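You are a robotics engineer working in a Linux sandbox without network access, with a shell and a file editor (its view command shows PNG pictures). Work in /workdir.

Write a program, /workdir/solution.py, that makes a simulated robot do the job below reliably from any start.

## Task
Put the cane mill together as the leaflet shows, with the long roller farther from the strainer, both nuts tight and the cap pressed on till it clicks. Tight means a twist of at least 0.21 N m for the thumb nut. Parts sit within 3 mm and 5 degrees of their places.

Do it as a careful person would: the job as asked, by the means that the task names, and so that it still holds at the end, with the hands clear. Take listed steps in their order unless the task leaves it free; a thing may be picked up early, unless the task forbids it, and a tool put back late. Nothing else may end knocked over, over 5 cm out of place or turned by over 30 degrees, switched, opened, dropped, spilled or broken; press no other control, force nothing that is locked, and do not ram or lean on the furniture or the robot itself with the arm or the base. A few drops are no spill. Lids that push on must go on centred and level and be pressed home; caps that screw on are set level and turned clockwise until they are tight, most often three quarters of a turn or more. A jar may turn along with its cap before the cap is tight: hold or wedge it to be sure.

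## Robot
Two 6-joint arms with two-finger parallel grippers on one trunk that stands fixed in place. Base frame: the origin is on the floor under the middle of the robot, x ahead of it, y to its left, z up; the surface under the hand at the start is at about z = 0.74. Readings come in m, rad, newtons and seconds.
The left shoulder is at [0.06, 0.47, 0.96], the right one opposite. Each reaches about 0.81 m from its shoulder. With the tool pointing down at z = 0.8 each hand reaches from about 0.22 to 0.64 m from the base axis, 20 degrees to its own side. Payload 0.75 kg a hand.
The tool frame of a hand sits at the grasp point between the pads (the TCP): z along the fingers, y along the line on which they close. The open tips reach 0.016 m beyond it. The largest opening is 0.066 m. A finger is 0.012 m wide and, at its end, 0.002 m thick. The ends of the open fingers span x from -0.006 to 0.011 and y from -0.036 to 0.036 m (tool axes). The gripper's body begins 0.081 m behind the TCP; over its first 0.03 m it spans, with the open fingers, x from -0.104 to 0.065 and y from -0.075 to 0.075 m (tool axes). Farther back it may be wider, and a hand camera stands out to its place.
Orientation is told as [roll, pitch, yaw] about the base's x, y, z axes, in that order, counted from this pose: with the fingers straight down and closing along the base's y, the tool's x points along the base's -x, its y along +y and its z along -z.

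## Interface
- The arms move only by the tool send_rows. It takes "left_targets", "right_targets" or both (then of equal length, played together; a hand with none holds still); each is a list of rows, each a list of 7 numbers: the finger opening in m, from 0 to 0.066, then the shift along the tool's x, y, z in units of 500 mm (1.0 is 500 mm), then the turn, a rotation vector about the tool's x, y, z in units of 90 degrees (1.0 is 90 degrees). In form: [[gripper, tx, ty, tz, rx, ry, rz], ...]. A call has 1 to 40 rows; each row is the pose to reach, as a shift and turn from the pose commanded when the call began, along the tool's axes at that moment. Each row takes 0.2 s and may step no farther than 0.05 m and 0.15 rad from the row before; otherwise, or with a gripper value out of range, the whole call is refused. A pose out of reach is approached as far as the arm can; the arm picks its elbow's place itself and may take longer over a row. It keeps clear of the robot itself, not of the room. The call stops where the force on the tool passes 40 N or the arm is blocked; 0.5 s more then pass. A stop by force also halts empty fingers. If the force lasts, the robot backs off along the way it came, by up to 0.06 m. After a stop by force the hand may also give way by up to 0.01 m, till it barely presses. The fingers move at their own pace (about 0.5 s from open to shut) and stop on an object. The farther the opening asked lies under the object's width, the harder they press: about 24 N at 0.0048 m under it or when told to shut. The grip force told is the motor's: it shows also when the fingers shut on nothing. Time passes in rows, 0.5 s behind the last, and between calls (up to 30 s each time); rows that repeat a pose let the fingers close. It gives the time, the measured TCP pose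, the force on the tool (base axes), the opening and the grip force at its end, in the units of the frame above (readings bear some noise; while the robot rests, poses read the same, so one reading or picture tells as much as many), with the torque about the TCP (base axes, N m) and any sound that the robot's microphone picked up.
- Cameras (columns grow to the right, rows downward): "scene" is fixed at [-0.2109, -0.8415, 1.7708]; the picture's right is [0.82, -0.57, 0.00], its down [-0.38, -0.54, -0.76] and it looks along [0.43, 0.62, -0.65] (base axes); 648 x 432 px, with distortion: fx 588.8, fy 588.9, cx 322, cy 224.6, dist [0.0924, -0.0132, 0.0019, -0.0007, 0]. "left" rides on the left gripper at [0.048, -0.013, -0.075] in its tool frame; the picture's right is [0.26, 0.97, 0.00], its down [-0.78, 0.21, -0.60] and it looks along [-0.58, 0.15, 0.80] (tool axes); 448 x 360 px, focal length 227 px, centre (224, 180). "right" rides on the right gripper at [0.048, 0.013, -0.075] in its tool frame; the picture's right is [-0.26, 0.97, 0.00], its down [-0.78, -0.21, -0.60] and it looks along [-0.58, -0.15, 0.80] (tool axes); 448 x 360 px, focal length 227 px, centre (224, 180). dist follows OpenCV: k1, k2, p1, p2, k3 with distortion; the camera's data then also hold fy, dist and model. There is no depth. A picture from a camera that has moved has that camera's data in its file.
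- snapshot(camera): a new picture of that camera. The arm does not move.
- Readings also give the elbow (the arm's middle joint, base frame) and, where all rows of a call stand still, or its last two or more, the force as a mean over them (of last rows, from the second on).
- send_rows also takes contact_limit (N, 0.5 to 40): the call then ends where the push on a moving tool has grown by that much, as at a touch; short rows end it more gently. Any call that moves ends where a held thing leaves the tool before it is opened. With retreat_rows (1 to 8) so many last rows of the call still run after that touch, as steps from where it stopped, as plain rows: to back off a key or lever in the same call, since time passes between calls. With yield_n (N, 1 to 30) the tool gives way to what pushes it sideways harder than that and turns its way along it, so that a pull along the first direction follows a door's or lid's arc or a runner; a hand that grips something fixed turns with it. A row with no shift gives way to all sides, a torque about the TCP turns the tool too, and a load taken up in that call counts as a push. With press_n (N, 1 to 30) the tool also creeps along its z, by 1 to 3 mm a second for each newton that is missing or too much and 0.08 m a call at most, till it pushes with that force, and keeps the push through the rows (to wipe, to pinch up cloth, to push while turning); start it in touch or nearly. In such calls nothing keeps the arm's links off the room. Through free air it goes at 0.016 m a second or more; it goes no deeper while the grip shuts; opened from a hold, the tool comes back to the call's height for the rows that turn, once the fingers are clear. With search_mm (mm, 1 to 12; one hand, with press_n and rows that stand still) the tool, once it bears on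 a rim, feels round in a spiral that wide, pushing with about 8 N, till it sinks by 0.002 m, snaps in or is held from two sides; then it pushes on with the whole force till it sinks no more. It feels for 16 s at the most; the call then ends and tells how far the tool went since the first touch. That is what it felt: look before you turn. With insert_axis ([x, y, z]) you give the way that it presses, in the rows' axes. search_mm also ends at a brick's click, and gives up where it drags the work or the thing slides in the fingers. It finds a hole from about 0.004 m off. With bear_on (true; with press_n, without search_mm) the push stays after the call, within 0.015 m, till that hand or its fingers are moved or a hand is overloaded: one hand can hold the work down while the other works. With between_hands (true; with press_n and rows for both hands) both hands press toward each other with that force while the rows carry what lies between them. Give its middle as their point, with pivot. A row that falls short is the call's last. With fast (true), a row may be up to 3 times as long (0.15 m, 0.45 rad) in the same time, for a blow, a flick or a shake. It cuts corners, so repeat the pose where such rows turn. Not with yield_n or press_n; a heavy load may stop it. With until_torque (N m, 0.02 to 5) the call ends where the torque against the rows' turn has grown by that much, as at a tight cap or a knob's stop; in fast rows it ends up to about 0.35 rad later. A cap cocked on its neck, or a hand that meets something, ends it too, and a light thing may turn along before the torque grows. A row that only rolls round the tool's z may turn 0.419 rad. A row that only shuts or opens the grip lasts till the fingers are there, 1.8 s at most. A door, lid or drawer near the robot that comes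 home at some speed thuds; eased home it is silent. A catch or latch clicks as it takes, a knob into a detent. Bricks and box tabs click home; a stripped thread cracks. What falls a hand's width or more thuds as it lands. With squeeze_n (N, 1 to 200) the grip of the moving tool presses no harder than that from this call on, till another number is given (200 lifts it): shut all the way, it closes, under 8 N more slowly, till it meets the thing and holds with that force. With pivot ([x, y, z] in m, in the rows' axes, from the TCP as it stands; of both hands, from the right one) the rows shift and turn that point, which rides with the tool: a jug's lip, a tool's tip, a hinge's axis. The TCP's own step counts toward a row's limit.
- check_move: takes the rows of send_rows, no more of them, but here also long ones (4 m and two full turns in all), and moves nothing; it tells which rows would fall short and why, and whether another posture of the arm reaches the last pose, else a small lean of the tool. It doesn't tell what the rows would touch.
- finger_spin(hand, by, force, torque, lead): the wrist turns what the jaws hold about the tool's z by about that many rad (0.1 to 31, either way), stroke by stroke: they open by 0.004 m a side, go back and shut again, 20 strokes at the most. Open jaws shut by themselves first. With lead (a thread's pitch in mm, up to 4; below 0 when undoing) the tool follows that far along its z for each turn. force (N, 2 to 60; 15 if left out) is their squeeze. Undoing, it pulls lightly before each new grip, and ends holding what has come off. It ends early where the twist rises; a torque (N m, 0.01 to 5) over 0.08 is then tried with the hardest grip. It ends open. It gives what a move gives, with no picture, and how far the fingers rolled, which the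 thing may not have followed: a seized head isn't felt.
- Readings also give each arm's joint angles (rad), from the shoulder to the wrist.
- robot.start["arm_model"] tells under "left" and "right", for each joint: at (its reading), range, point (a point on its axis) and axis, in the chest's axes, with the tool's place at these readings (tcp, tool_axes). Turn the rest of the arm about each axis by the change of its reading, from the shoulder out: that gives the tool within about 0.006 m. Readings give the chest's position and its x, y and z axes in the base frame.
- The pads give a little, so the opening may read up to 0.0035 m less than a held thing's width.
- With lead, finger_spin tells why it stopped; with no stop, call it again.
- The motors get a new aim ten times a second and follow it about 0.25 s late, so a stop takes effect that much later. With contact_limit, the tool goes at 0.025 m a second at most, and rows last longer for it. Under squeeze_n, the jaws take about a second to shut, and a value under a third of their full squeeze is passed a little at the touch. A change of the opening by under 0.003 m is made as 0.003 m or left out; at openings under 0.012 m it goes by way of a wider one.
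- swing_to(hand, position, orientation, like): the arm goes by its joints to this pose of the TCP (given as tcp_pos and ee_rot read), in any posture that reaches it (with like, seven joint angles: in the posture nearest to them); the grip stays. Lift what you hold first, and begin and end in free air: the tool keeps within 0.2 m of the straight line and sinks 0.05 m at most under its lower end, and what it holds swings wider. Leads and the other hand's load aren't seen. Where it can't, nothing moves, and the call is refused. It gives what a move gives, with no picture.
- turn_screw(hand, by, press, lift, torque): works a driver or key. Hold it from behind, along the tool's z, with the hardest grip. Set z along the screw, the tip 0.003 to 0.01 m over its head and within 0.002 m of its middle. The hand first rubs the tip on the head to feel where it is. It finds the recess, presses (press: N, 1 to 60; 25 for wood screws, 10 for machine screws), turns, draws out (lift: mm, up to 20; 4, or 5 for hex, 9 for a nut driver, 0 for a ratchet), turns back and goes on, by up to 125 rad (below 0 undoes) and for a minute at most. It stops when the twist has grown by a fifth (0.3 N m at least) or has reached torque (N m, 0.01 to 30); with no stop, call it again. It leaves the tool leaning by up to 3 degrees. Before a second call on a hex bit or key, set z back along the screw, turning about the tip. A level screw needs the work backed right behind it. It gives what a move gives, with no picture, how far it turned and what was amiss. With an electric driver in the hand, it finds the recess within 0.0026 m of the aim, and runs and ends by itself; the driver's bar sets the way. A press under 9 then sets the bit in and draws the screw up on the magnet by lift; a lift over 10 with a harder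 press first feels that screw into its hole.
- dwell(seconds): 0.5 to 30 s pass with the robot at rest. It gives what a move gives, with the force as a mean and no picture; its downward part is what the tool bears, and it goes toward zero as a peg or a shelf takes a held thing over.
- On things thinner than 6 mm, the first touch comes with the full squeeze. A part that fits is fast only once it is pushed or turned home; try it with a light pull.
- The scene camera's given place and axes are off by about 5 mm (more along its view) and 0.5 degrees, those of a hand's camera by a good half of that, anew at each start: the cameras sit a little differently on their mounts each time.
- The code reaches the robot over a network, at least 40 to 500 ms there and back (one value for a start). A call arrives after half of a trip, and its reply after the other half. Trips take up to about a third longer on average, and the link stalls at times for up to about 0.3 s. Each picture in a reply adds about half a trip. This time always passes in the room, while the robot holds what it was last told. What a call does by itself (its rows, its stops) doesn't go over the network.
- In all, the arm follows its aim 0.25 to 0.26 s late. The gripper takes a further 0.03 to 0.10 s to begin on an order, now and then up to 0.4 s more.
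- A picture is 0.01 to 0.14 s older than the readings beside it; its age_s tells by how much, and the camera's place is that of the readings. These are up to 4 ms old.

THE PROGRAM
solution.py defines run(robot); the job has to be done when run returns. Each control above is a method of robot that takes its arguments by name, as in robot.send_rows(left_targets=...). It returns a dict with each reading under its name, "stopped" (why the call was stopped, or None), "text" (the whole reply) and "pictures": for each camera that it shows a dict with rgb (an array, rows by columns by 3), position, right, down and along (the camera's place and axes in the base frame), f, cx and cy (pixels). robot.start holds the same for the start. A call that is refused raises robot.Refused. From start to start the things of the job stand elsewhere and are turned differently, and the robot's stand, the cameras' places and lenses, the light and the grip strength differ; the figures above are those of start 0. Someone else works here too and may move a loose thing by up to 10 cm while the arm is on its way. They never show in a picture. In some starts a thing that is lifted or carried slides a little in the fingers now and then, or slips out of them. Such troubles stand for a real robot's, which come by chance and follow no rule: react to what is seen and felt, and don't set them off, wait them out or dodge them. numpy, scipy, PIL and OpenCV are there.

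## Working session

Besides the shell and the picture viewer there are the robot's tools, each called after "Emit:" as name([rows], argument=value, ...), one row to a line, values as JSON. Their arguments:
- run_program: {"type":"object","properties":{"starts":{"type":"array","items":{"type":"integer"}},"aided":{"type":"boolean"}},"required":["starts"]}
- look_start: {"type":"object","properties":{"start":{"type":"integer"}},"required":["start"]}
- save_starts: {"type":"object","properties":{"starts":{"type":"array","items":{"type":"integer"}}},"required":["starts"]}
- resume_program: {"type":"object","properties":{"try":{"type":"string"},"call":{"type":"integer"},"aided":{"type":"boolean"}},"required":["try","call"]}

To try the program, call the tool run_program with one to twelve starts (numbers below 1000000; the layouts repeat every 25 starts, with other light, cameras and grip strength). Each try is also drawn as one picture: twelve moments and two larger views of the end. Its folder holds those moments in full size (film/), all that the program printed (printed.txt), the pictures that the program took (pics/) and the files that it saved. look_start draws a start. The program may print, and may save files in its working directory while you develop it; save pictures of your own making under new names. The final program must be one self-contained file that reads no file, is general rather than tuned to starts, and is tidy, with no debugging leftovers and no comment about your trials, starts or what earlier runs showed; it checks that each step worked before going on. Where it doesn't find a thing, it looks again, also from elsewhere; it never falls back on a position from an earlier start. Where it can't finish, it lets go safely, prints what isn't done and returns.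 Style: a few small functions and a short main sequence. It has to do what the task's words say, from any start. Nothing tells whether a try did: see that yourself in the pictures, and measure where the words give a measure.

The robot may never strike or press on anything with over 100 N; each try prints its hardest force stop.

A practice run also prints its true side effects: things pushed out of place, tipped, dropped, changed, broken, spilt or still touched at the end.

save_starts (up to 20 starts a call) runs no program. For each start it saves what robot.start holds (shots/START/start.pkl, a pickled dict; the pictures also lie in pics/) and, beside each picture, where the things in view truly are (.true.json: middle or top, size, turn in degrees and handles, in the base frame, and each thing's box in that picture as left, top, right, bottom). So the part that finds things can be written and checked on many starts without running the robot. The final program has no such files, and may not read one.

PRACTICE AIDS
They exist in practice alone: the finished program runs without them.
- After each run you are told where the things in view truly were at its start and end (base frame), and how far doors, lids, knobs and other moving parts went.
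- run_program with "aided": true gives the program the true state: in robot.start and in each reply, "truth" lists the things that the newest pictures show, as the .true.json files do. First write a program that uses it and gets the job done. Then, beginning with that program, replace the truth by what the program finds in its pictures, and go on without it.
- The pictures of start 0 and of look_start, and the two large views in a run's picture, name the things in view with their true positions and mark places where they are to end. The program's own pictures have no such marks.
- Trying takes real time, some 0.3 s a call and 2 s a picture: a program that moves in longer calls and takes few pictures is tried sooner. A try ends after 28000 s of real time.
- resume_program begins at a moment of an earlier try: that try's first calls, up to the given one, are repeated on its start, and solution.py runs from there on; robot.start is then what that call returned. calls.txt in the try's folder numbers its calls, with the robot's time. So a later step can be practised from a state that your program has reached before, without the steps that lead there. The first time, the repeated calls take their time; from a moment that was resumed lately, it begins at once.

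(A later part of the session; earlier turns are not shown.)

```bash
cd /workdir && cat src/k_hold.py src/n_nuts.py
```

```text
# ---------------------------------------------------------------- a part in the fingers

LEEWAY = {"bridge": (0.004, 0.003), "guide": (0.008, 0.008), "gear": (0.008, 0.015), "crank": (0.008, 0.015)}
TIP_CORNERS = np.array([[8.6, 0, 16], [-1.2, 0, 16]]) * MM
STRAIGHT = np.zeros(3)


def grasp_for(plan):
    """The planned grasp, on the part as it was last seen, with the fingertips off the ground."""
    part, period = plan.part, 2 * np.pi / SYMMETRY.get(plan.part.kind, 1000)
    T = part.pose @ pose(yaw=period * np.rint(yaw_of(inverse(part.pose) @ plan.start) / period)) @ plan.tool
    return raised(T, max(0, edge_points(part.shape)[:, 2].min() + 0.0012 - apply(T, TIP_CORNERS)[:, 2].min()))


def take(cell, plan):
    """Comes down on a part, looking twice on the way, and lifts it. Stops short if it lies otherwise than planned."""
    arm, part, planned = plan.arm, plan.part, grasp_for(plan)
    height = max(0.045, edge_points(part.shape)[:, 2].max() + 0.03 - planned[2, 3])
    while height > 0.03 and arm.ease(arm.backward(raised(planned, height))) < 0.1:
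        height -= 0.01
    cell.travel(arm, moved(raised(planned, height), -0.004 * arm.outward(planned)), cell.terrain())
    cell.sight_part(arm.look(), part, lookalikes(part.kind, part.pose), 0.01, 30)
    if np.linalg.norm(difference(grasp_for(plan), planned) / np.repeat([np.clip(0.015 * plan.ease, 0.003, 0.015), 0.25], 3)) > 1:
        return None
    arm.glide(raised(grasp_for(plan), 0.012), plan.grip.opening)
    cell.sight_part(arm.look(), part, [part.pose], 0.003, 6)
    grasp = grasp_for(plan)
    for _ in range(3):
        arm.nudge(grasp)
        if np.linalg.norm(apply(arm.tool, PAD) - apply(grasp, PAD)) < 0.002:
            break
    P(' grasp err', mm(difference(arm.tool, grasp))); truth(part)  # dbg
    arm.grip(0, 4)
    cell.hold = Hold(cell, plan)
    cell.hold.lift()
    return cell.hold


class Hold:
    """A part in the fingers. Its goal is given in the world as this arm sees it."""

    def __init__(self, cell, plan):
        self.cell, self.arm, self.part, self.grip, self.meant = cell, plan.arm, plan.part, plan.grip, plan.goal @ plan.tool
        self.pose, self.goal = inverse(self.arm.tool) @ self.part.pose, self.part.pose

    @property
    def shape(self):
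        return SHAPES[self.part.kind].at(self.pose)

    @property
    def error(self):
        return difference(self.arm.tool @ self.pose, self.goal)

    @property
    def firm(self):
        return self.arm.opening == 0 and max(self.grip.width - 0.004, 0.001) < self.arm.width < self.grip.width + 0.004

    def check(self):
        if not self.firm:
            raise Setback(f"the {self.part.kind} is not in the fingers")

    def tool_for(self, height):
        return raised(self.goal, height) @ inverse(self.pose)

    def look(self):
        """Takes a picture and finds in it how the part now sits in the fingers."""
        self.check()
        view, shape = self.arm.look(), SHAPES[self.part.kind]
        camera, view.camera = view.camera, self.arm.mount
        T, found, _ = fit(shape, self.pose, [view], [0.002, 0.0015, 0.002, 0.02, 0.04, 0.02], search=5, reaches=(4, 3, 2))
        if found < 0.55:
            swings = [pose(PAD, about(1, angle)) @ pose(-PAD) @ self.pose for angle in np.arange(-0.48, 0.5, 0.08)]
            wide = max((fit(shape, guess, [view], [0.004, 0.001, 0.004, 0.02, 0.06, 0.02], search=12, reaches=(6, 4, 3, 2)) for guess in swings),
                       key=lambda result: result[1])
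            P('  wide %.2f -> %.2f' % (found, wide[1]))  # dbg
            T, found, _ = wide if wide[1] > found + 0.05 else (T, found, _)
        d = difference(T, self.pose)  # dbg
        if found < .55 or np.abs(d[:3]).max() > .001 or np.abs(d[3:]).max() > .02: P(' hand', mm(d), 'f %.2f' % found, 'w', mm(self.arm.width))  # dbg
        note('hand', self.arm, view, self.part.kind, T, found, self.cell)  # dbg
        self.pose, view.camera = T, camera
        return view

    def lift(self):
        self.check()
        self.arm.burden = WEIGHTS.get(self.part.kind, 0.0)
        P(' lift moment %.1f' % self.arm.moment(self.arm.q + self.arm.misreading(self.arm.q), self.arm.burden))  # dbg
        self.arm.follow(self.arm.column(self.arm.q)[1:3])
        self.look()

    def choose_goal(self, goals, seat=None):
        """Takes the goal that suits the way the part is held, as near as can be to the one meant. Tells whether any does."""
        arm, tools, (drop, rise, hover) = self.arm, goals @ inverse(self.pose), heights_at(seat)
        q = np.nan_to_num(arm.backward(raised(tools, hover)) - arm.misreading(arm.q))
        merit = merits(arm, self.cell.terrain(self.part), raised(tools, drop), self.grip.opening, rise - drop, 1.5)
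        merit = np.minimum(merit, (q[:, 1] - arm.steepest) / 0.04 + 0.3)
        best = np.argmax(np.minimum(merit, 0.6) - np.linalg.norm((tools - self.meant) * [0.4, 0.4, 0.4, 1], axis=(1, 2)))
        P(' goal merit %.2f' % merit[best])  # dbg
        self.goal = goals[best]
        return merit[best] > -0.2

    def hover(self, height):
        """Carries the part to over its goal, at least this high, and as high as it takes to keep well clear."""
        arm, terrain, balls = self.arm, self.cell.terrain(self.part), np.r_[gripper_balls(self.arm.width), load_balls(self.shape)]
        heights = height + np.arange(0, 0.1, 0.004)
        tools = np.array([self.tool_for(h) for h in heights])
        T = tools[np.argmax(np.minimum(terrain.clearance(tools, balls), 0.02) - 0.05 * heights + np.minimum(arm.ease(arm.backward(tools)), 0))]
        self.cell.travel(arm, moved(T, -0.004 * arm.outward(T)), terrain, self.shape)

    def step(self, height, probe=STRAIGHT, free=True):
        """Brings the part to a height over its goal, shifted and turned by the probe."""
        T = moved(raised(self.goal, height), [*probe[:2], 0], probe[2] * UP) @ inverse(self.pose)
        self.arm.nudge(T, self.pose[:3, 3], LEEWAY.get(self.part.kind, (0.008, 0.05)), free=free)

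    def centre(self, height, probe, tries):
        """Comes down to a height in ever shorter steps, till the part is right over its goal."""
        log = []  # dbg
        for count in range(tries):
            error = self.error
            off = np.linalg.norm(error[:2] - probe[:2]) + abs(error[5] - probe[2]) * {"bridge": 0.09, "gear": 0.01, "crank": 0.01}.get(self.part.kind, 0)
            if off < 0.0006 + 0.0001 * count and height - 0.0015 < error[2] < height + 0.002:
                break
            self.step(max(height, 0.6 * height + 0.4 * error[2] - 0.0005), probe)
            log.append(mm(self.error[:3]).tolist())  # dbg
        P(' centre', log, mm(self.error[3:]))  # dbg

    def sink(self, height, probe=STRAIGHT):
        """Lowers the part to a height, with a wiggle if it catches. Tells whether it got there."""
        self.step(height - 0.0025, probe, free=False)
        log = [mm(self.error[:3]).tolist()]  # dbg
        for size in (0.0012, 0.0022):
            if self.error[2] > height:
                self.arm.wiggle(size, self.pose[:3, 3])
                log.append(mm(self.error[:3]).tolist())  # dbg
        P(' sink', mm(height), log, mm(self.error[3:]))  # dbg
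        self.check()
        return self.error[2] <= height

    def release(self):
        self.arm.grip(self.grip.opening - 0.002)
        self.arm.burden, self.cell.hold = 0.0, None
        self.arm.relax()
        self.arm.follow(self.arm.column(self.arm.q)[1:3])

    def put_down(self, spots=()):
        """Sets the part down on one of these spots, or else wherever there is room, upright if it can."""
        arm = self.arm
        choices = itertools.chain([spots], (self.cell.spots(self.part, tilt) for tilt in np.radians([0, 90, 180])))
        if not any(len(goals) and self.choose_goal(goals) for goals in choices):
            raise Setback(f"there is no room to put the {self.part.kind} down")
        self.cell.travel(arm, arm.true_pose(arm.column(arm.readings_for(self.tool_for(0)))[1]), self.cell.terrain(self.part), self.shape)
        self.look()
        arm.glide(self.tool_for(0.006))
        arm.glide(self.tool_for(-0.0015), step=0.003, free=False)
        P(' put down', mm(self.goal[:3, 3]), mm(self.error))  # dbg
        self.part.pose = moved(self.goal, [*self.error[:2], 0])
        self.release()
        if 0.5 < tilt_of(self.goal) < 2.6:
            self.cell.parts.remove(self.part)
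            look_about(self.cell, self.goal[:3, 3])


# ---------------------------------------------------------------- turning the nuts down

LEAD, NUT_OPENING = 1.25 * MM / (2 * np.pi), 0.042
STROKE_STEP, FIRM_TWIST, TIGHT_TWIST = 0.1, 0.3, 0.42
STROKE_TILTS = (0, 15, 22, 30, 38, 45)


def longest_run(flags):
    bounds = np.flatnonzero(np.diff(np.r_[0, flags, 0])).reshape(-1, 2)
    return slice(*max(bounds, key=np.diff, default=(0, 0)))


def plan_stroke(cell, nut):
    """The arm that can make the longest clockwise stroke round a nut, and its tool poses in the nut's frame."""
    terrain, choices = cell.terrain(nut), []
    for arm, tilt in itertools.product(cell.arms, np.radians(STROKE_TILTS)):
        x, y, _ = arm.outward(nut.pose) @ nut.pose[:3, :3]
        pad, height = PAD * [tilt > 0, 1, 1], 0.0055 + 0.005 * (np.cos(tilt) + np.sin(tilt))
        tools = np.array([pose(height * UP - axes @ pad, axes) for axes in aimed(np.arctan2(y, x) - np.arange(-2.8, 2.8, STROKE_STEP), tilt)])
        stroke = tools[longest_run(merits(arm, terrain, raised(nut.pose, 0.003) @ tools, NUT_OPENING, 0.01) > 0.15)]
        choices.append((len(stroke) - 6 * tilt, arm, stroke))
    _, arm, stroke = max(choices, key=lambda choice: choice[0] if len(choice[2]) > 3 else -99)
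    if len(stroke) <= 3:
        raise Setback("the nut is out of reach")
    return arm, stroke


class Tightening:
    """Turns a nut down its post: in long strokes while it is high, then in short steps, reading the twist."""

    def __init__(self, cell, nut):
        self.cell, self.nut, (self.arm, self.stroke) = cell, nut, plan_stroke(cell, nut)
        self.at, self.last = len(self.stroke) // 2, len(self.stroke) - 1
        P(' stroke', self.arm.side, len(self.stroke), 'tilt %.0f' % np.degrees(np.pi - tilt_of(self.stroke[0])))  # dbg
        cell.use(self.arm)
        cell.travel(self.arm, raised(nut.pose, THREAD + 0.025) @ self.stroke[self.at], cell.terrain())
        self.measure()

    def measure(self):
        """Looks at the nut. Its height is counted from the turns made, unless it is seen to be quite another."""
        nut, planned = self.nut, self.nut.pose
        self.place, T = inspect(self.cell, self.arm, nut)
        nut.pose, height = planned, (T - self.place)[2, 3]
        if height > THREAD + 0.004:
            nut.pose, nut.seat = raised(planned, height), None
            raise Setback("the nut is not on its thread")
        if abs(height - nut.height) > 0.0025:
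            nut.height = max(height - 0.0015, 0)

    def tool_at(self, index):
        return raised(self.place, max(self.nut.height, 0)) @ self.stroke[index]

    def swing(self, end, **options):
        way = 1 if end > self.at else -1
        path, self.at = [self.arm.readings_for(self.tool_at(index)) for index in range(self.at, end + way, way)[1:]], end
        self.arm.follow(path, pace=0.95, **options)

    def let_go(self):
        self.arm.grip(NUT_OPENING, 1)
        self.arm.relax()

    def regrip(self):
        self.let_go()
        self.swing(0)
        for _ in range(3):
            if np.linalg.norm(difference(self.arm.tool @ pose(PAD), self.tool_at(0) @ pose(PAD))[:3]) < 0.0025:
                break
            self.arm.nudge(self.tool_at(0), leeway=(0.008, 0.05))
        self.arm.grip(0, 1)
        if not 0.025 < self.arm.width < 0.033:
            raise Setback("the fingers missed the nut")

    def turn(self, steps):
        """Turns the nut by at most so many steps. Gives the twist (N m) at the end."""
        if self.at == self.last or self.arm.opening > 0:
            self.regrip()
        first, steps = self.at, min(steps, self.last - self.at)
        try:
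            self.swing(first + steps, free=False, **({"until_torque": 0.2} if steps > 2 else {}))
            twist = self.arm.reply[self.arm.side + "_wrist_torque"][2]
        except Setback:
            self.at = int(np.argmax(np.sum(self.stroke[:, :3, :3] * (inverse(self.place) @ self.arm.tool)[:3, :3], (1, 2))))
            twist = FIRM_TWIST
            self.let_go()
        self.nut.height -= (self.at - first) * STROKE_STEP * LEAD
        P(' turned', steps, mm(self.nut.height), 'w', mm(self.arm.width), mm(difference(self.arm.tool, self.tool_at(self.at))[:3]), twist)  # dbg
        return twist

    def run(self):
        """Turns till the twist is high, or till the pads slip over the lobes, having twisted as hard as they can."""
        twists = np.zeros(1)
        self.arm.glide(self.tool_at(self.at), NUT_OPENING)
        while twists[-1] < TIGHT_TWIST and np.sum(twists[-14:] > FIRM_TWIST) < 6 and self.nut.height > -0.002:
            free_run = int((self.nut.height / LEAD - 1.8) / STROKE_STEP)
            twists = np.r_[twists, self.turn(1 if twists[-6:].max() > FIRM_TWIST - 0.04 else max(free_run, 2))]
        tight = self.nut.height > -0.002
        self.nut.height = max(self.nut.height, 0)
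        self.let_go()
        self.arm.follow(self.arm.column(self.arm.q)[1:3], OPEN)
        self.measure()
        if not tight or self.nut.height > 0.002:
            raise Setback("the nut is not tight yet")
```

```bash
cd /workdir && cat src/g_plan.py src/l_survey.py
```

```text
# ---------------------------------------------------------------- choosing grasps and carries

HEADINGS = 24
TILTS = (-48, -40, -30, -15, 0, 10, 20, 28, 35, 41, 47, 53, 60, 70, 80, 90)
FALLEN_TILTS, FROM_BELOW, FAR_TILTS = (*TILTS, -90, -75, -60, 105, 120), range(120, 241, 15), (-44, -40, *range(36, 60, 2))


class Grip:
    """A way to hold a part: where the fingertips end on it and its width there (mm), at which tilts and from which sides (degrees)."""

    def __init__(self, tips, width, tilts, sides=(0,), cost=0.0, inside=False):
        self.width, self.opening, self.inside = width * MM, min(OPEN, (width + 12) * MM), inside
        tilt, heading = (angles.ravel() for angles in np.meshgrid(np.radians(tilts), np.radians(sides)))
        self.tools = np.array([pose(np.array(tips) * MM - axes @ PAD, axes) for axes in aimed(heading, tilt)])
        self.tools = raised(self.tools, 0.005 * (np.cos(tilt) + np.sign(np.cos(tilt) + 0.3) * np.abs(np.sin(tilt))))
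        self.costs = cost + 0.2 * np.abs(wrap(tilt - 0.2, np.pi))


ROLLER_GRIPS = [Grip((0, 0, 50), 47.5, FALLEN_TILTS), Grip((0, 0, 84), 15.6, FALLEN_TILTS, cost=0.3)]
GRIPS = {
    "bush": [Grip((0, 0, 8.5), 31.5, FALLEN_TILTS), Grip((0, 0, 13), 31.5, FAR_TILTS, cost=1),
             Grip((0, 0, 10), 23.4, FROM_BELOW), Grip((0, 0, 17.5), 31.5, FROM_BELOW, cost=0.1)],
    "strainer": [Grip((0, 0, 27), 12, FALLEN_TILTS), Grip((0, 0, 33), 12, FAR_TILTS, cost=1),
                 Grip((0, 0, 16), 41, (105, -105, *FROM_BELOW), cost=0.3)],
    LONG: ROLLER_GRIPS,
    SHORT: ROLLER_GRIPS,
    "guide": [Grip((15, 0, 66), 52, FALLEN_TILTS, (0, 180)), Grip((15, 0, 72.5), 4, TILTS, (90, 270), 0.2),
              Grip((15, 0, 72), 52, range(44, 80, 3), (0, 180), 1)],
    "bridge": [Grip((0, 0, 1.5), 48, TILTS, (90,)), Grip((0, 0, 3), 33, (-20, -10, 0, 10, 20, 28, 35, 41, 47), cost=0.6, inside=True)],
    "nut": [Grip((0, 0, 5), 30, FALLEN_TILTS), Grip((0, 0, 11), 30, FAR_TILTS, cost=1), Grip((0, 0, 14.5), 30, FROM_BELOW)],
    "gear": [Grip((0, 0, 12), 26, TILTS, range(0, 90, 15)), Grip((0, 0, 16), 26, FAR_TILTS, range(0, 90, 5), 1),
             Grip((0, 0, 10), 60.6, (90, 105, *FROM_BELOW), (0, 30, 60), 0.3)],
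    "crank": [Grip((45, 0, 1.2), 16.6, TILTS, (0, 180)), Grip((106.9, 0, 30), 21.2, TILTS, range(0, 360, 15), 1)],
    "cap": [Grip((0, 0, 4), 24.4, FALLEN_TILTS), Grip((0, 0, 10), 24.4, FAR_TILTS, cost=1), Grip((0, 0, 12), 24.4, FROM_BELOW)],
}
SYMMETRY = {"guide": 1, "crank": 1, "bridge": 2, "gear": 4}


def spins(T, count):
    return T @ np.array([pose(yaw=2 * np.pi * k / count) for k in range(count)])


def turns_of(kind, T, count=3 * HEADINGS):
    """The poses in which a part fills the same room as in T; so many of them if it is round."""
    return spins(T, SYMMETRY.get(kind, count))


def merits(arm, terrain, tools, opening, rise, most=1):
    """How well the arm reaches each tool pose from above and keeps clear there: 1 is well, under 0 not at all."""
    merit = np.minimum(arm.ease(arm.backward(tools)), arm.ease(arm.backward(raised(tools, rise))) + 0.15)
    merit = np.minimum(merit, most - 1.5 * np.abs(tools[:, 2, 1]))
    near = np.flatnonzero(merit > -0.2)
    if len(near):
        merit[near] = np.minimum(merit[near], (arm.clearance(terrain, tools[near], gripper_balls(opening)) + 0.002) / 0.011)
    return merit


@functools.cache
def fitting(kind, grip, up):
    """Which of a grip's tool poses can come down on the part without touching it, when this direction of it points up."""
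    T = pose([0, 0, TABLE_Z + 0.4], Rotation.align_vectors([UP], [up])[0].as_matrix())
    balls = BODY_BALLS if grip.inside else gripper_balls(grip.opening)
    return Terrain([SHAPES[kind].at(T)], (-0.24, -0.24), (320, 320)).clearance(T @ grip.tools, balls) > 0.002


def grasp_merits(arm, terrain, kind, grip, poses, rise=0.03, wanted=True):
    """The merit of each of a grip's tool poses (columns) with the part in each of these poses (rows)."""
    tools = poses[:, None] @ grip.tools
    sound = (np.abs(tools[..., 2, 1]) < 0.6) & (tools[..., 2, 2] < 0.1) & wanted
    for row in np.flatnonzero(sound.any(1)):
        sound[row] &= fitting(kind, grip, tuple(np.round(poses[row, 2, :3] * 20)))
    merit = np.full(sound.shape, -1.0)
    merit[sound] = merits(arm, terrain, tools[sound], grip.opening, rise)
    return merit


Plan = collections.namedtuple("Plan", "score ease part arm grip tool start goal seat")


class Carries:
    """The best carry of a part from each of some starts (rows) to each of some goals (columns), which are a seat's or on the table.

    An overloaded shoulder must not have to rise for it.
    """

    def __init__(self, cell, part, starts, goals, seat=None):
        self.cell, self.part, self.starts, self.goals, self.seat, self.ways = cell, part, starts, goals, seat, []
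        self.scores, self.picks = np.full((len(starts), len(goals)), -1.0), np.zeros((len(starts), len(goals)), int)
        self.terrain, (drop, rise, hover) = cell.terrain(part), heights_at(seat)
        for arm, grip in itertools.product(cell.arms, GRIPS[part.kind]):
            here, there = self.ends(arm, grip, [(starts, 0.03), (raised(goals, drop), rise - drop)])
            for k in np.flatnonzero((here.max(0) > 0) & (there.max(0) > 0)):
                first, last = arm.backward(starts @ grip.tools[k]), arm.backward(raised(goals, hover) @ grip.tools[k])
                steepest = np.where(arm.moment(first, WEIGHTS.get(part.kind, 0)) > SHOULDER_TORQUE - 0.3, first[:, 1], -9)
                worst = np.minimum(np.minimum.outer(here[:, k], there[:, k]), (last[:, 1] - steepest[:, None]) / 0.04)
                bonus = 0.3 * np.exp(-grip.costs[k] / 0.3) + 0.1 * np.exp(-np.abs(first[:, None, 3] - last[:, 3]) / 2) + cell.whim()
                score = np.minimum(worst, 1 - 0.5 * grip.costs[k].clip(0, 1)) + 0.1 * np.add.outer(here[:, k], there[:, k])
                score = np.where(worst > 0, score + bonus * np.minimum(1, 2 * worst), -1)
                self.picks[score > self.scores] = len(self.ways)
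                self.scores = np.maximum(self.scores, score)
                self.ways.append((here[:, k], arm, grip, grip.tools[k]))

    def ends(self, arm, grip, sides):
        """The grasps' merits at the starts and at the goals. Where there are many poses, only the likely grasps are judged."""
        found, wanted = {}, True
        for side in np.argsort([len(poses) for poses, _ in sides]):
            found[side] = grasp_merits(arm, self.terrain, self.part.kind, grip, *sides[side], wanted)
            worth = found[side].max(0) - 0.01 * grip.costs
            wanted = (worth > 0) & (np.argsort(np.argsort(-worth)) < 10 + 3000 // len(sides[1 - side][0]))
        return found[0], found[1]

    def hazard(self, plan):
        """What a heavy part risks on its way, as the arm cannot lift it freely."""
        ghost = copy.copy(plan.arm)
        ghost.burden, ghost.width, ghost.q = WEIGHTS[plan.part.kind], plan.grip.width, plan.arm.readings_for(plan.start @ plan.tool)
        end = raised(plan.goal @ plan.tool, self.seat.rise if self.seat else 0)
        return max(ghost.route(end, self.terrain, SHAPES[plan.part.kind].at(inverse(plan.tool)), RUNGS[1:])[0] - 3, 0) / 20

    def best(self, scores):
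        """The plan for the goal that scores best once its hazard is taken off, if any is left."""
        plans = []
        for goal in peaks(np.c_[self.goals[:, :2, 3], 0.05 * self.goals[:, :2, 0]], scores, 25):
            if all(plan.score < scores[goal] for plan in plans):
                start = self.scores[:, goal].argmax()
                eases, *way = self.ways[self.picks[start, goal]]
                plan = Plan(scores[goal], eases[start], self.part, *way, self.starts[start], self.goals[goal], self.seat)
                plans.append(plan._replace(score=plan.score - self.hazard(plan)) if self.part.kind in WEIGHTS else plan)
        return best_of(plans)


def best_of(plans):
    return max((plan for plan in plans if plan and plan.score > 0), key=lambda plan: plan.score, default=None)


def heights_at(seat):
    """The heights over a goal from and to which the hand has to reach, and that at which a heavy part arrives."""
    return (seat.drop - 0.0025, seat.rise, 0.07 * (seat.kind in WEIGHTS)) if seat else (0.0, 0.03, 0.0)


def plan_direct(cell, part, seat):
    carries = Carries(cell, part, turns_of(part.kind, part.pose), cell.goals(seat), seat)
    return carries.best(carries.scores.max(0))


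def plan_relay(cell, part, seat):
    """A carry to a free spot from which the seat can be reached, or toward one; a fallen part is turned as far upright as can be."""
    handy, count = (), SYMMETRY.get(part.kind, HEADINGS)
    for tilt in (0, 90, 105, 180) if tilt_of(part.pose) > 0.5 else (0,):
        spots = cell.spots(part, np.radians(tilt))
        if not len(spots):
            continue
        onward = Carries(cell, part, spots, cell.goals(seat), seat).scores.max(1)
        if tilt == 0:
            alike = np.c_[spots[:, :2, 3], np.rint(np.arctan2(spots[:, 1, 0], spots[:, 0, 0]) * HEADINGS / (2 * np.pi)) % (HEADINGS // count)]
            groups = np.unique(alike, axis=0, return_inverse=True)[1].ravel()
            onward = ndimage.maximum(onward, groups, np.arange(groups.max() + 1))[groups]
            handy = np.unique(spots[onward > 0.7 * onward.max(), :2, 3], axis=0)
        if not len(handy):
            return None
        carries = Carries(cell, part, turns_of(part.kind, part.pose), spots)
        first = carries.scores.max(0)
        away = np.linalg.norm(spots[:, None, :2, 3] - handy, axis=2).min(1) + 0.1 * np.linalg.norm(spots[:, :2, 3] - part.pose[:2, 3], axis=1)
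        scores = 0.3 * np.minimum(first, 0.8) + 0.7 * np.clip(onward, 0, 1) * np.clip(10 * first, 0, 1) + 0.3 * np.exp(-away / 0.15)
        plan = carries.best(scores * (first > 0))
        P(' relay', tilt, len(spots), 'first %.2f onward %.2f' % (first[scores.argmax()], onward[scores.argmax()]), plan and (round(plan.score, 2), mm(plan.goal[:2, 3])))  # dbg
        if plan:
            return plan._replace(score=0.4 * plan.score * min(1, 0.1 + plan.ease))
    return None


def shut_in(cell, part):
    """Whether a loose part will be hard to reach by its turn, with the mill built up in front of it."""
    turn = max(index for index, seat in enumerate(SEATS) if seat.kind == part.kind)
    terrain = Terrain([STAND, BASE.at(cell.mill)] + cell.fixtures + [SHAPES[seat.kind].at(cell.mill @ seat.place) for seat in SEATS[:turn]])
    return turn > 4 and all(grasp_merits(arm, terrain, part.kind, grip, turns_of(part.kind, part.pose)).max() < 0.4
                            for arm in cell.arms for grip in GRIPS[part.kind])


def plan_ahead(cell, seat):
    """While the mill is still low, a carry that fetches a part out from behind it."""
    parts = [part for part in cell.parts if seat is SEATS[0] and cell.setbacks < 4 and shut_in(cell, part)]
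    return best_of(plan_relay(cell, part, next(seat for seat in SEATS[5:] if seat.kind == part.kind)) for part in parts)


def choose(cell, seat):
    """The best next carry toward filling a seat. A part that has fallen into the mill goes first; one that is in the way is moved."""
    loose = cell.loose(seat.kind)
    for parts in ([part for part in loose if cell.on_mill(part)], loose):
        plan = best_of(plan_direct(cell, part, seat) for part in parts)
        if not plan or plan.score < 0.5:
            plan = best_of([plan] + [plan_relay(cell, part, seat) for part in parts])
        if plan:
            return plan
    raise Setback(f"no {seat.kind} is within reach")


# ---------------------------------------------------------------- taking stock

# Where each hand looks over the table from: its reach (m), its heading toward the middle, its tilt and its spin (degrees).
LOOKOUTS = [(0.27, 12, -5, 0), (0.27, 52, -5, 0), (0.38, 70, 3, 0), (0.38, 44, 3, 0), (0.38, 16, 3, 0), (0.5, 28, 10, 0), (0.5, 54, 14, 0),
            (0.65, 56, 33, 170), (0.65, 34, 33, 170), (0.65, 10, 33, 170)]
# Views of one place: the distance (m), the heading against the straight way, the least tilt and the spin (rad).
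MILL_VIEWS = [(0.3, 0.7, 0.25, 0.5), (0.27, 0, 0.3, 1), (0.26, 0, 0.45, 0), (0.27, 0, 0.3, -1), (0.3, -0.7, 0.25, -0.5), (0.36, 0, 0.6, 0)]
STEEP_VIEWS = [(0.26, 0.9, 0, 0), (0.26, 0, -0.3, 0), (0.26, -0.9, 0, 0), (0.26, -0.2, 0.1, 1.5), (0.26, 0, 0.1, 2.8)]
PLAINEST = ["bridge", "crank", "gear", "bush", "cap", "strainer", SHORT, LONG, "guide", "nut"]


def tour(cell, arm, tools):
    """Takes a picture from each tool pose, keeping above all that may stand on the table."""
    cell.use(arm)
    terrain, shots = Terrain([STAND, UNKNOWN] + cell.fixtures + cell.shapes()), []
    for T in tools:
        cell.travel(arm, T, terrain, rungs=RUNGS)
        shots.append(arm.snapshot())
    if arm.mount is arm.given_mount:
        find_mount(arm, [picture for picture, _ in shots])
    return [arm.view(*shot) for shot in shots]


def look_round(cell, arm):
    tools, inward, swerve = [], -np.sign(arm.shoulder[1]), cell.dice.uniform(-0.15, 0.15) * (cell.mill is not None or cell.setbacks > 0)
    for reach, *angles in LOOKOUTS:
        heading, tilt, spin = np.radians(angles) * [inward, 1, inward] + [swerve, 0, 0]
        tools.append(pose(arm.shoulder * [1, 1, 0] + about(2, heading) @ [reach, 0, 1.03], aimed(heading, tilt) @ about(2, spin)))
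    return tour(cell, arm, tools)


def look_closely(cell, arm, target, choices):
    terrain, (x, y, _), tools = Terrain([UNKNOWN] + cell.fixtures + cell.shapes()), arm.outward(pose(target)), []
    for distance, heading, tilt, spin in choices:
        axes = aimed(np.full(10, np.arctan2(y, x) + heading), tilt + 0.1 * np.arange(10)) @ about(2, spin)
        options = np.array([pose(target - R @ apply(arm.mount, unit(np.array([0, -0.3, 1])) * distance), R) for R in axes])
        options = raised(options, np.maximum(0.045 - terrain.clearance(options, gripper_balls(OPEN)), 0))
        tools += list(options[arm.ease(arm.backward(options)) > 0.4][:1])
    return tour(cell, arm, tools)


def nearest_arms(cell, place):
    return sorted(cell.arms, key=lambda arm: np.linalg.norm(place - arm.shoulder) - 0.08 * (arm is cell.busy))


def find_bearings(cell):
    """Finds the mill and learns the arms' errors from it. Gives the views taken."""
    rounds = [look_round(cell, arm) for arm in cell.arms]
    mill, found = max(map(find_mill, rounds), key=lambda sight: sight[1])
    P('mill seen', mm(mill[:2, 3]), mm(yaw_of(mill)), found)  # dbg
    if found < 0.4:
        raise Setback("the mill is nowhere to be seen")
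    views = sum(rounds + [look_closely(cell, arm, apply(mill, 0.05 * UP), MILL_VIEWS) for arm in cell.arms[::-1]], [])
    cell.mill = calibrate(cell.arms, views, mill)
    return views


def unexplained(cell, views):
    """The room as the views show it, with all known things faded."""
    volume = Volume(views, max(edge_points(shape)[:, 2].max() for shape in cell.shapes()) - TABLE_Z + 0.02)
    for shape, kind in zip(cell.shapes(), ["base"] + [part.kind for part in cell.parts]):
        volume.explain(shape, PAINT.get(kind, "steel"))
    if cell.table is None:
        cell.fixtures, cell.table = find_fixtures(volume, cell.mill)
    for shape in cell.fixtures:
        volume.explain(shape, "bronze")
    return volume


def identify(cell, views, seat=None):
    """Finds the missing parts in the views, first those that stand plainly upright. What is in doubt gets a closer look."""
    volume, rollers = unexplained(cell, views), {LONG, SHORT} <= set(cell.missing())

    def find(room, kind, places, fallen):
        hints = [raised(T, height) for height in (0, 0.008) for T in cell.goals(seat)[:1]] if seat and seat.kind == kind else []
        return find_part(room, SHORT if rollers and kind == LONG else kind, cell.terrain(), sum(cell.shapes(), Shape()), places, fallen, hints)

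    for fallen, least in ((False, 0.58), (False, 0.48), (True, 0.48), (True, 0.48)):
        for kind in sorted(cell.missing(), key=lambda kind: (fallen and kind not in WEIGHTS, PLAINEST.index(kind))):
            T, found = find(volume, kind, cell.table, fallen)
            P(' found', kind, fallen, 'f %.2f' % found, mm(T[:3, 3]), round(np.degrees(tilt_of(T))))  # dbg
            if found > (0.3 if fallen else least):
                volume.explain(SHAPES[kind].at(T), PAINT.get(kind, "steel"))
            if fallen and 0.3 < found < 0.6:
                middle = edge_points(SHAPES[kind].at(T)).mean(0)
                closer = unexplained(cell, best_views(views, T, 3) + look_closely(cell, nearest_arms(cell, middle)[0], middle, STEEP_VIEWS))
                T, found = find(closer, kind, cell.table[np.linalg.norm(cell.table - middle[:2], axis=1) < 0.06], True)
                P('  closer', 'f %.2f' % found, mm(T[:3, 3]), round(np.degrees(tilt_of(T))))  # dbg
            if found > least - FAINTNESS.get(kind, 0) * fallen:
                cell.parts.append(Part(kind, T))
    if rollers and len(both := cell.loose(LONG) + cell.loose(SHORT)) == 2:
        long = longest([part.pose for part in both], views, BASE.at(cell.mill))
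        both[long].kind, both[1 - long].kind = LONG, SHORT


def survey(cell):
    views = find_bearings(cell)
    identify(cell, views)
    if cell.missing():
        identify(cell, sum((look_round(cell, arm) for arm in cell.arms), views[-12:]))
    places = np.array([part.pose[:2, 3] for part in cell.parts] + [cell.mill[:2, 3]])
    cell.area = np.maximum(places.min(0), [0.25, -0.5]), np.minimum(places.max(0), [0.58, 0.5])


def recheck(cell, views, place):
    """Follows the mill if it has moved, and forgets the loose parts near a place that are no longer there."""
    assembly, doubt = cell.assembly(), [0.004, 0.004, 0.001, 0.002, 0.002, 0.02]
    T, found, count = fit(assembly, cell.mill, best_views(views, cell.mill, 3), doubt, search=8)
    if count > 200 and found < 0.3 and (sight := find_mill(views))[1] > 0.45:
        T, found, count = fit(assembly, sight[0], best_views(views, sight[0], 3), doubt, search=8)
    P(' recheck mill', mm(difference(T, cell.mill)), 'f %.2f' % found, count)  # dbg
    if count > 400 and found > 0.4 and np.linalg.norm(difference(T, cell.mill) / np.repeat([0.003, 0.02], 3)) > 1:
        change = pose([*T[:2, 3], TABLE_Z], yaw=yaw_of(T)) @ inverse(cell.mill)
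        cell.mill = change @ cell.mill
        for part in cell.parts:
            part.pose = change @ part.pose if part.seat else part.pose
    for part in [part for part in cell.parts if not part.seat and np.linalg.norm((part.pose[:3, 3] - place)[:2]) < 0.12]:
        others = sum(cell.shapes(part), Shape())
        _, found, count = fit(SHAPES[part.kind], part.pose, best_views(views, part.pose, 3, others), [0.003] * 3 + [0.02] * 3, others, search=4)
        if count > 60 and found < 0.35:
            P(' gone', part.kind, found)  # dbg
            cell.parts.remove(part)


def look_about(cell, place, seat=None):
    """Brings what is known up to date near a place."""
    views, place = [], np.r_[place[:2], min(cell.terrain().heights(place[None])[0], TABLE_Z + 0.08)]
    for arm in nearest_arms(cell, place):
        views += look_closely(cell, arm, place, STEEP_VIEWS)
        if len(views) > 2:
            recheck(cell, views, place)
            if cell.missing():
                identify(cell, views, seat)
            if not cell.missing():
                return
```

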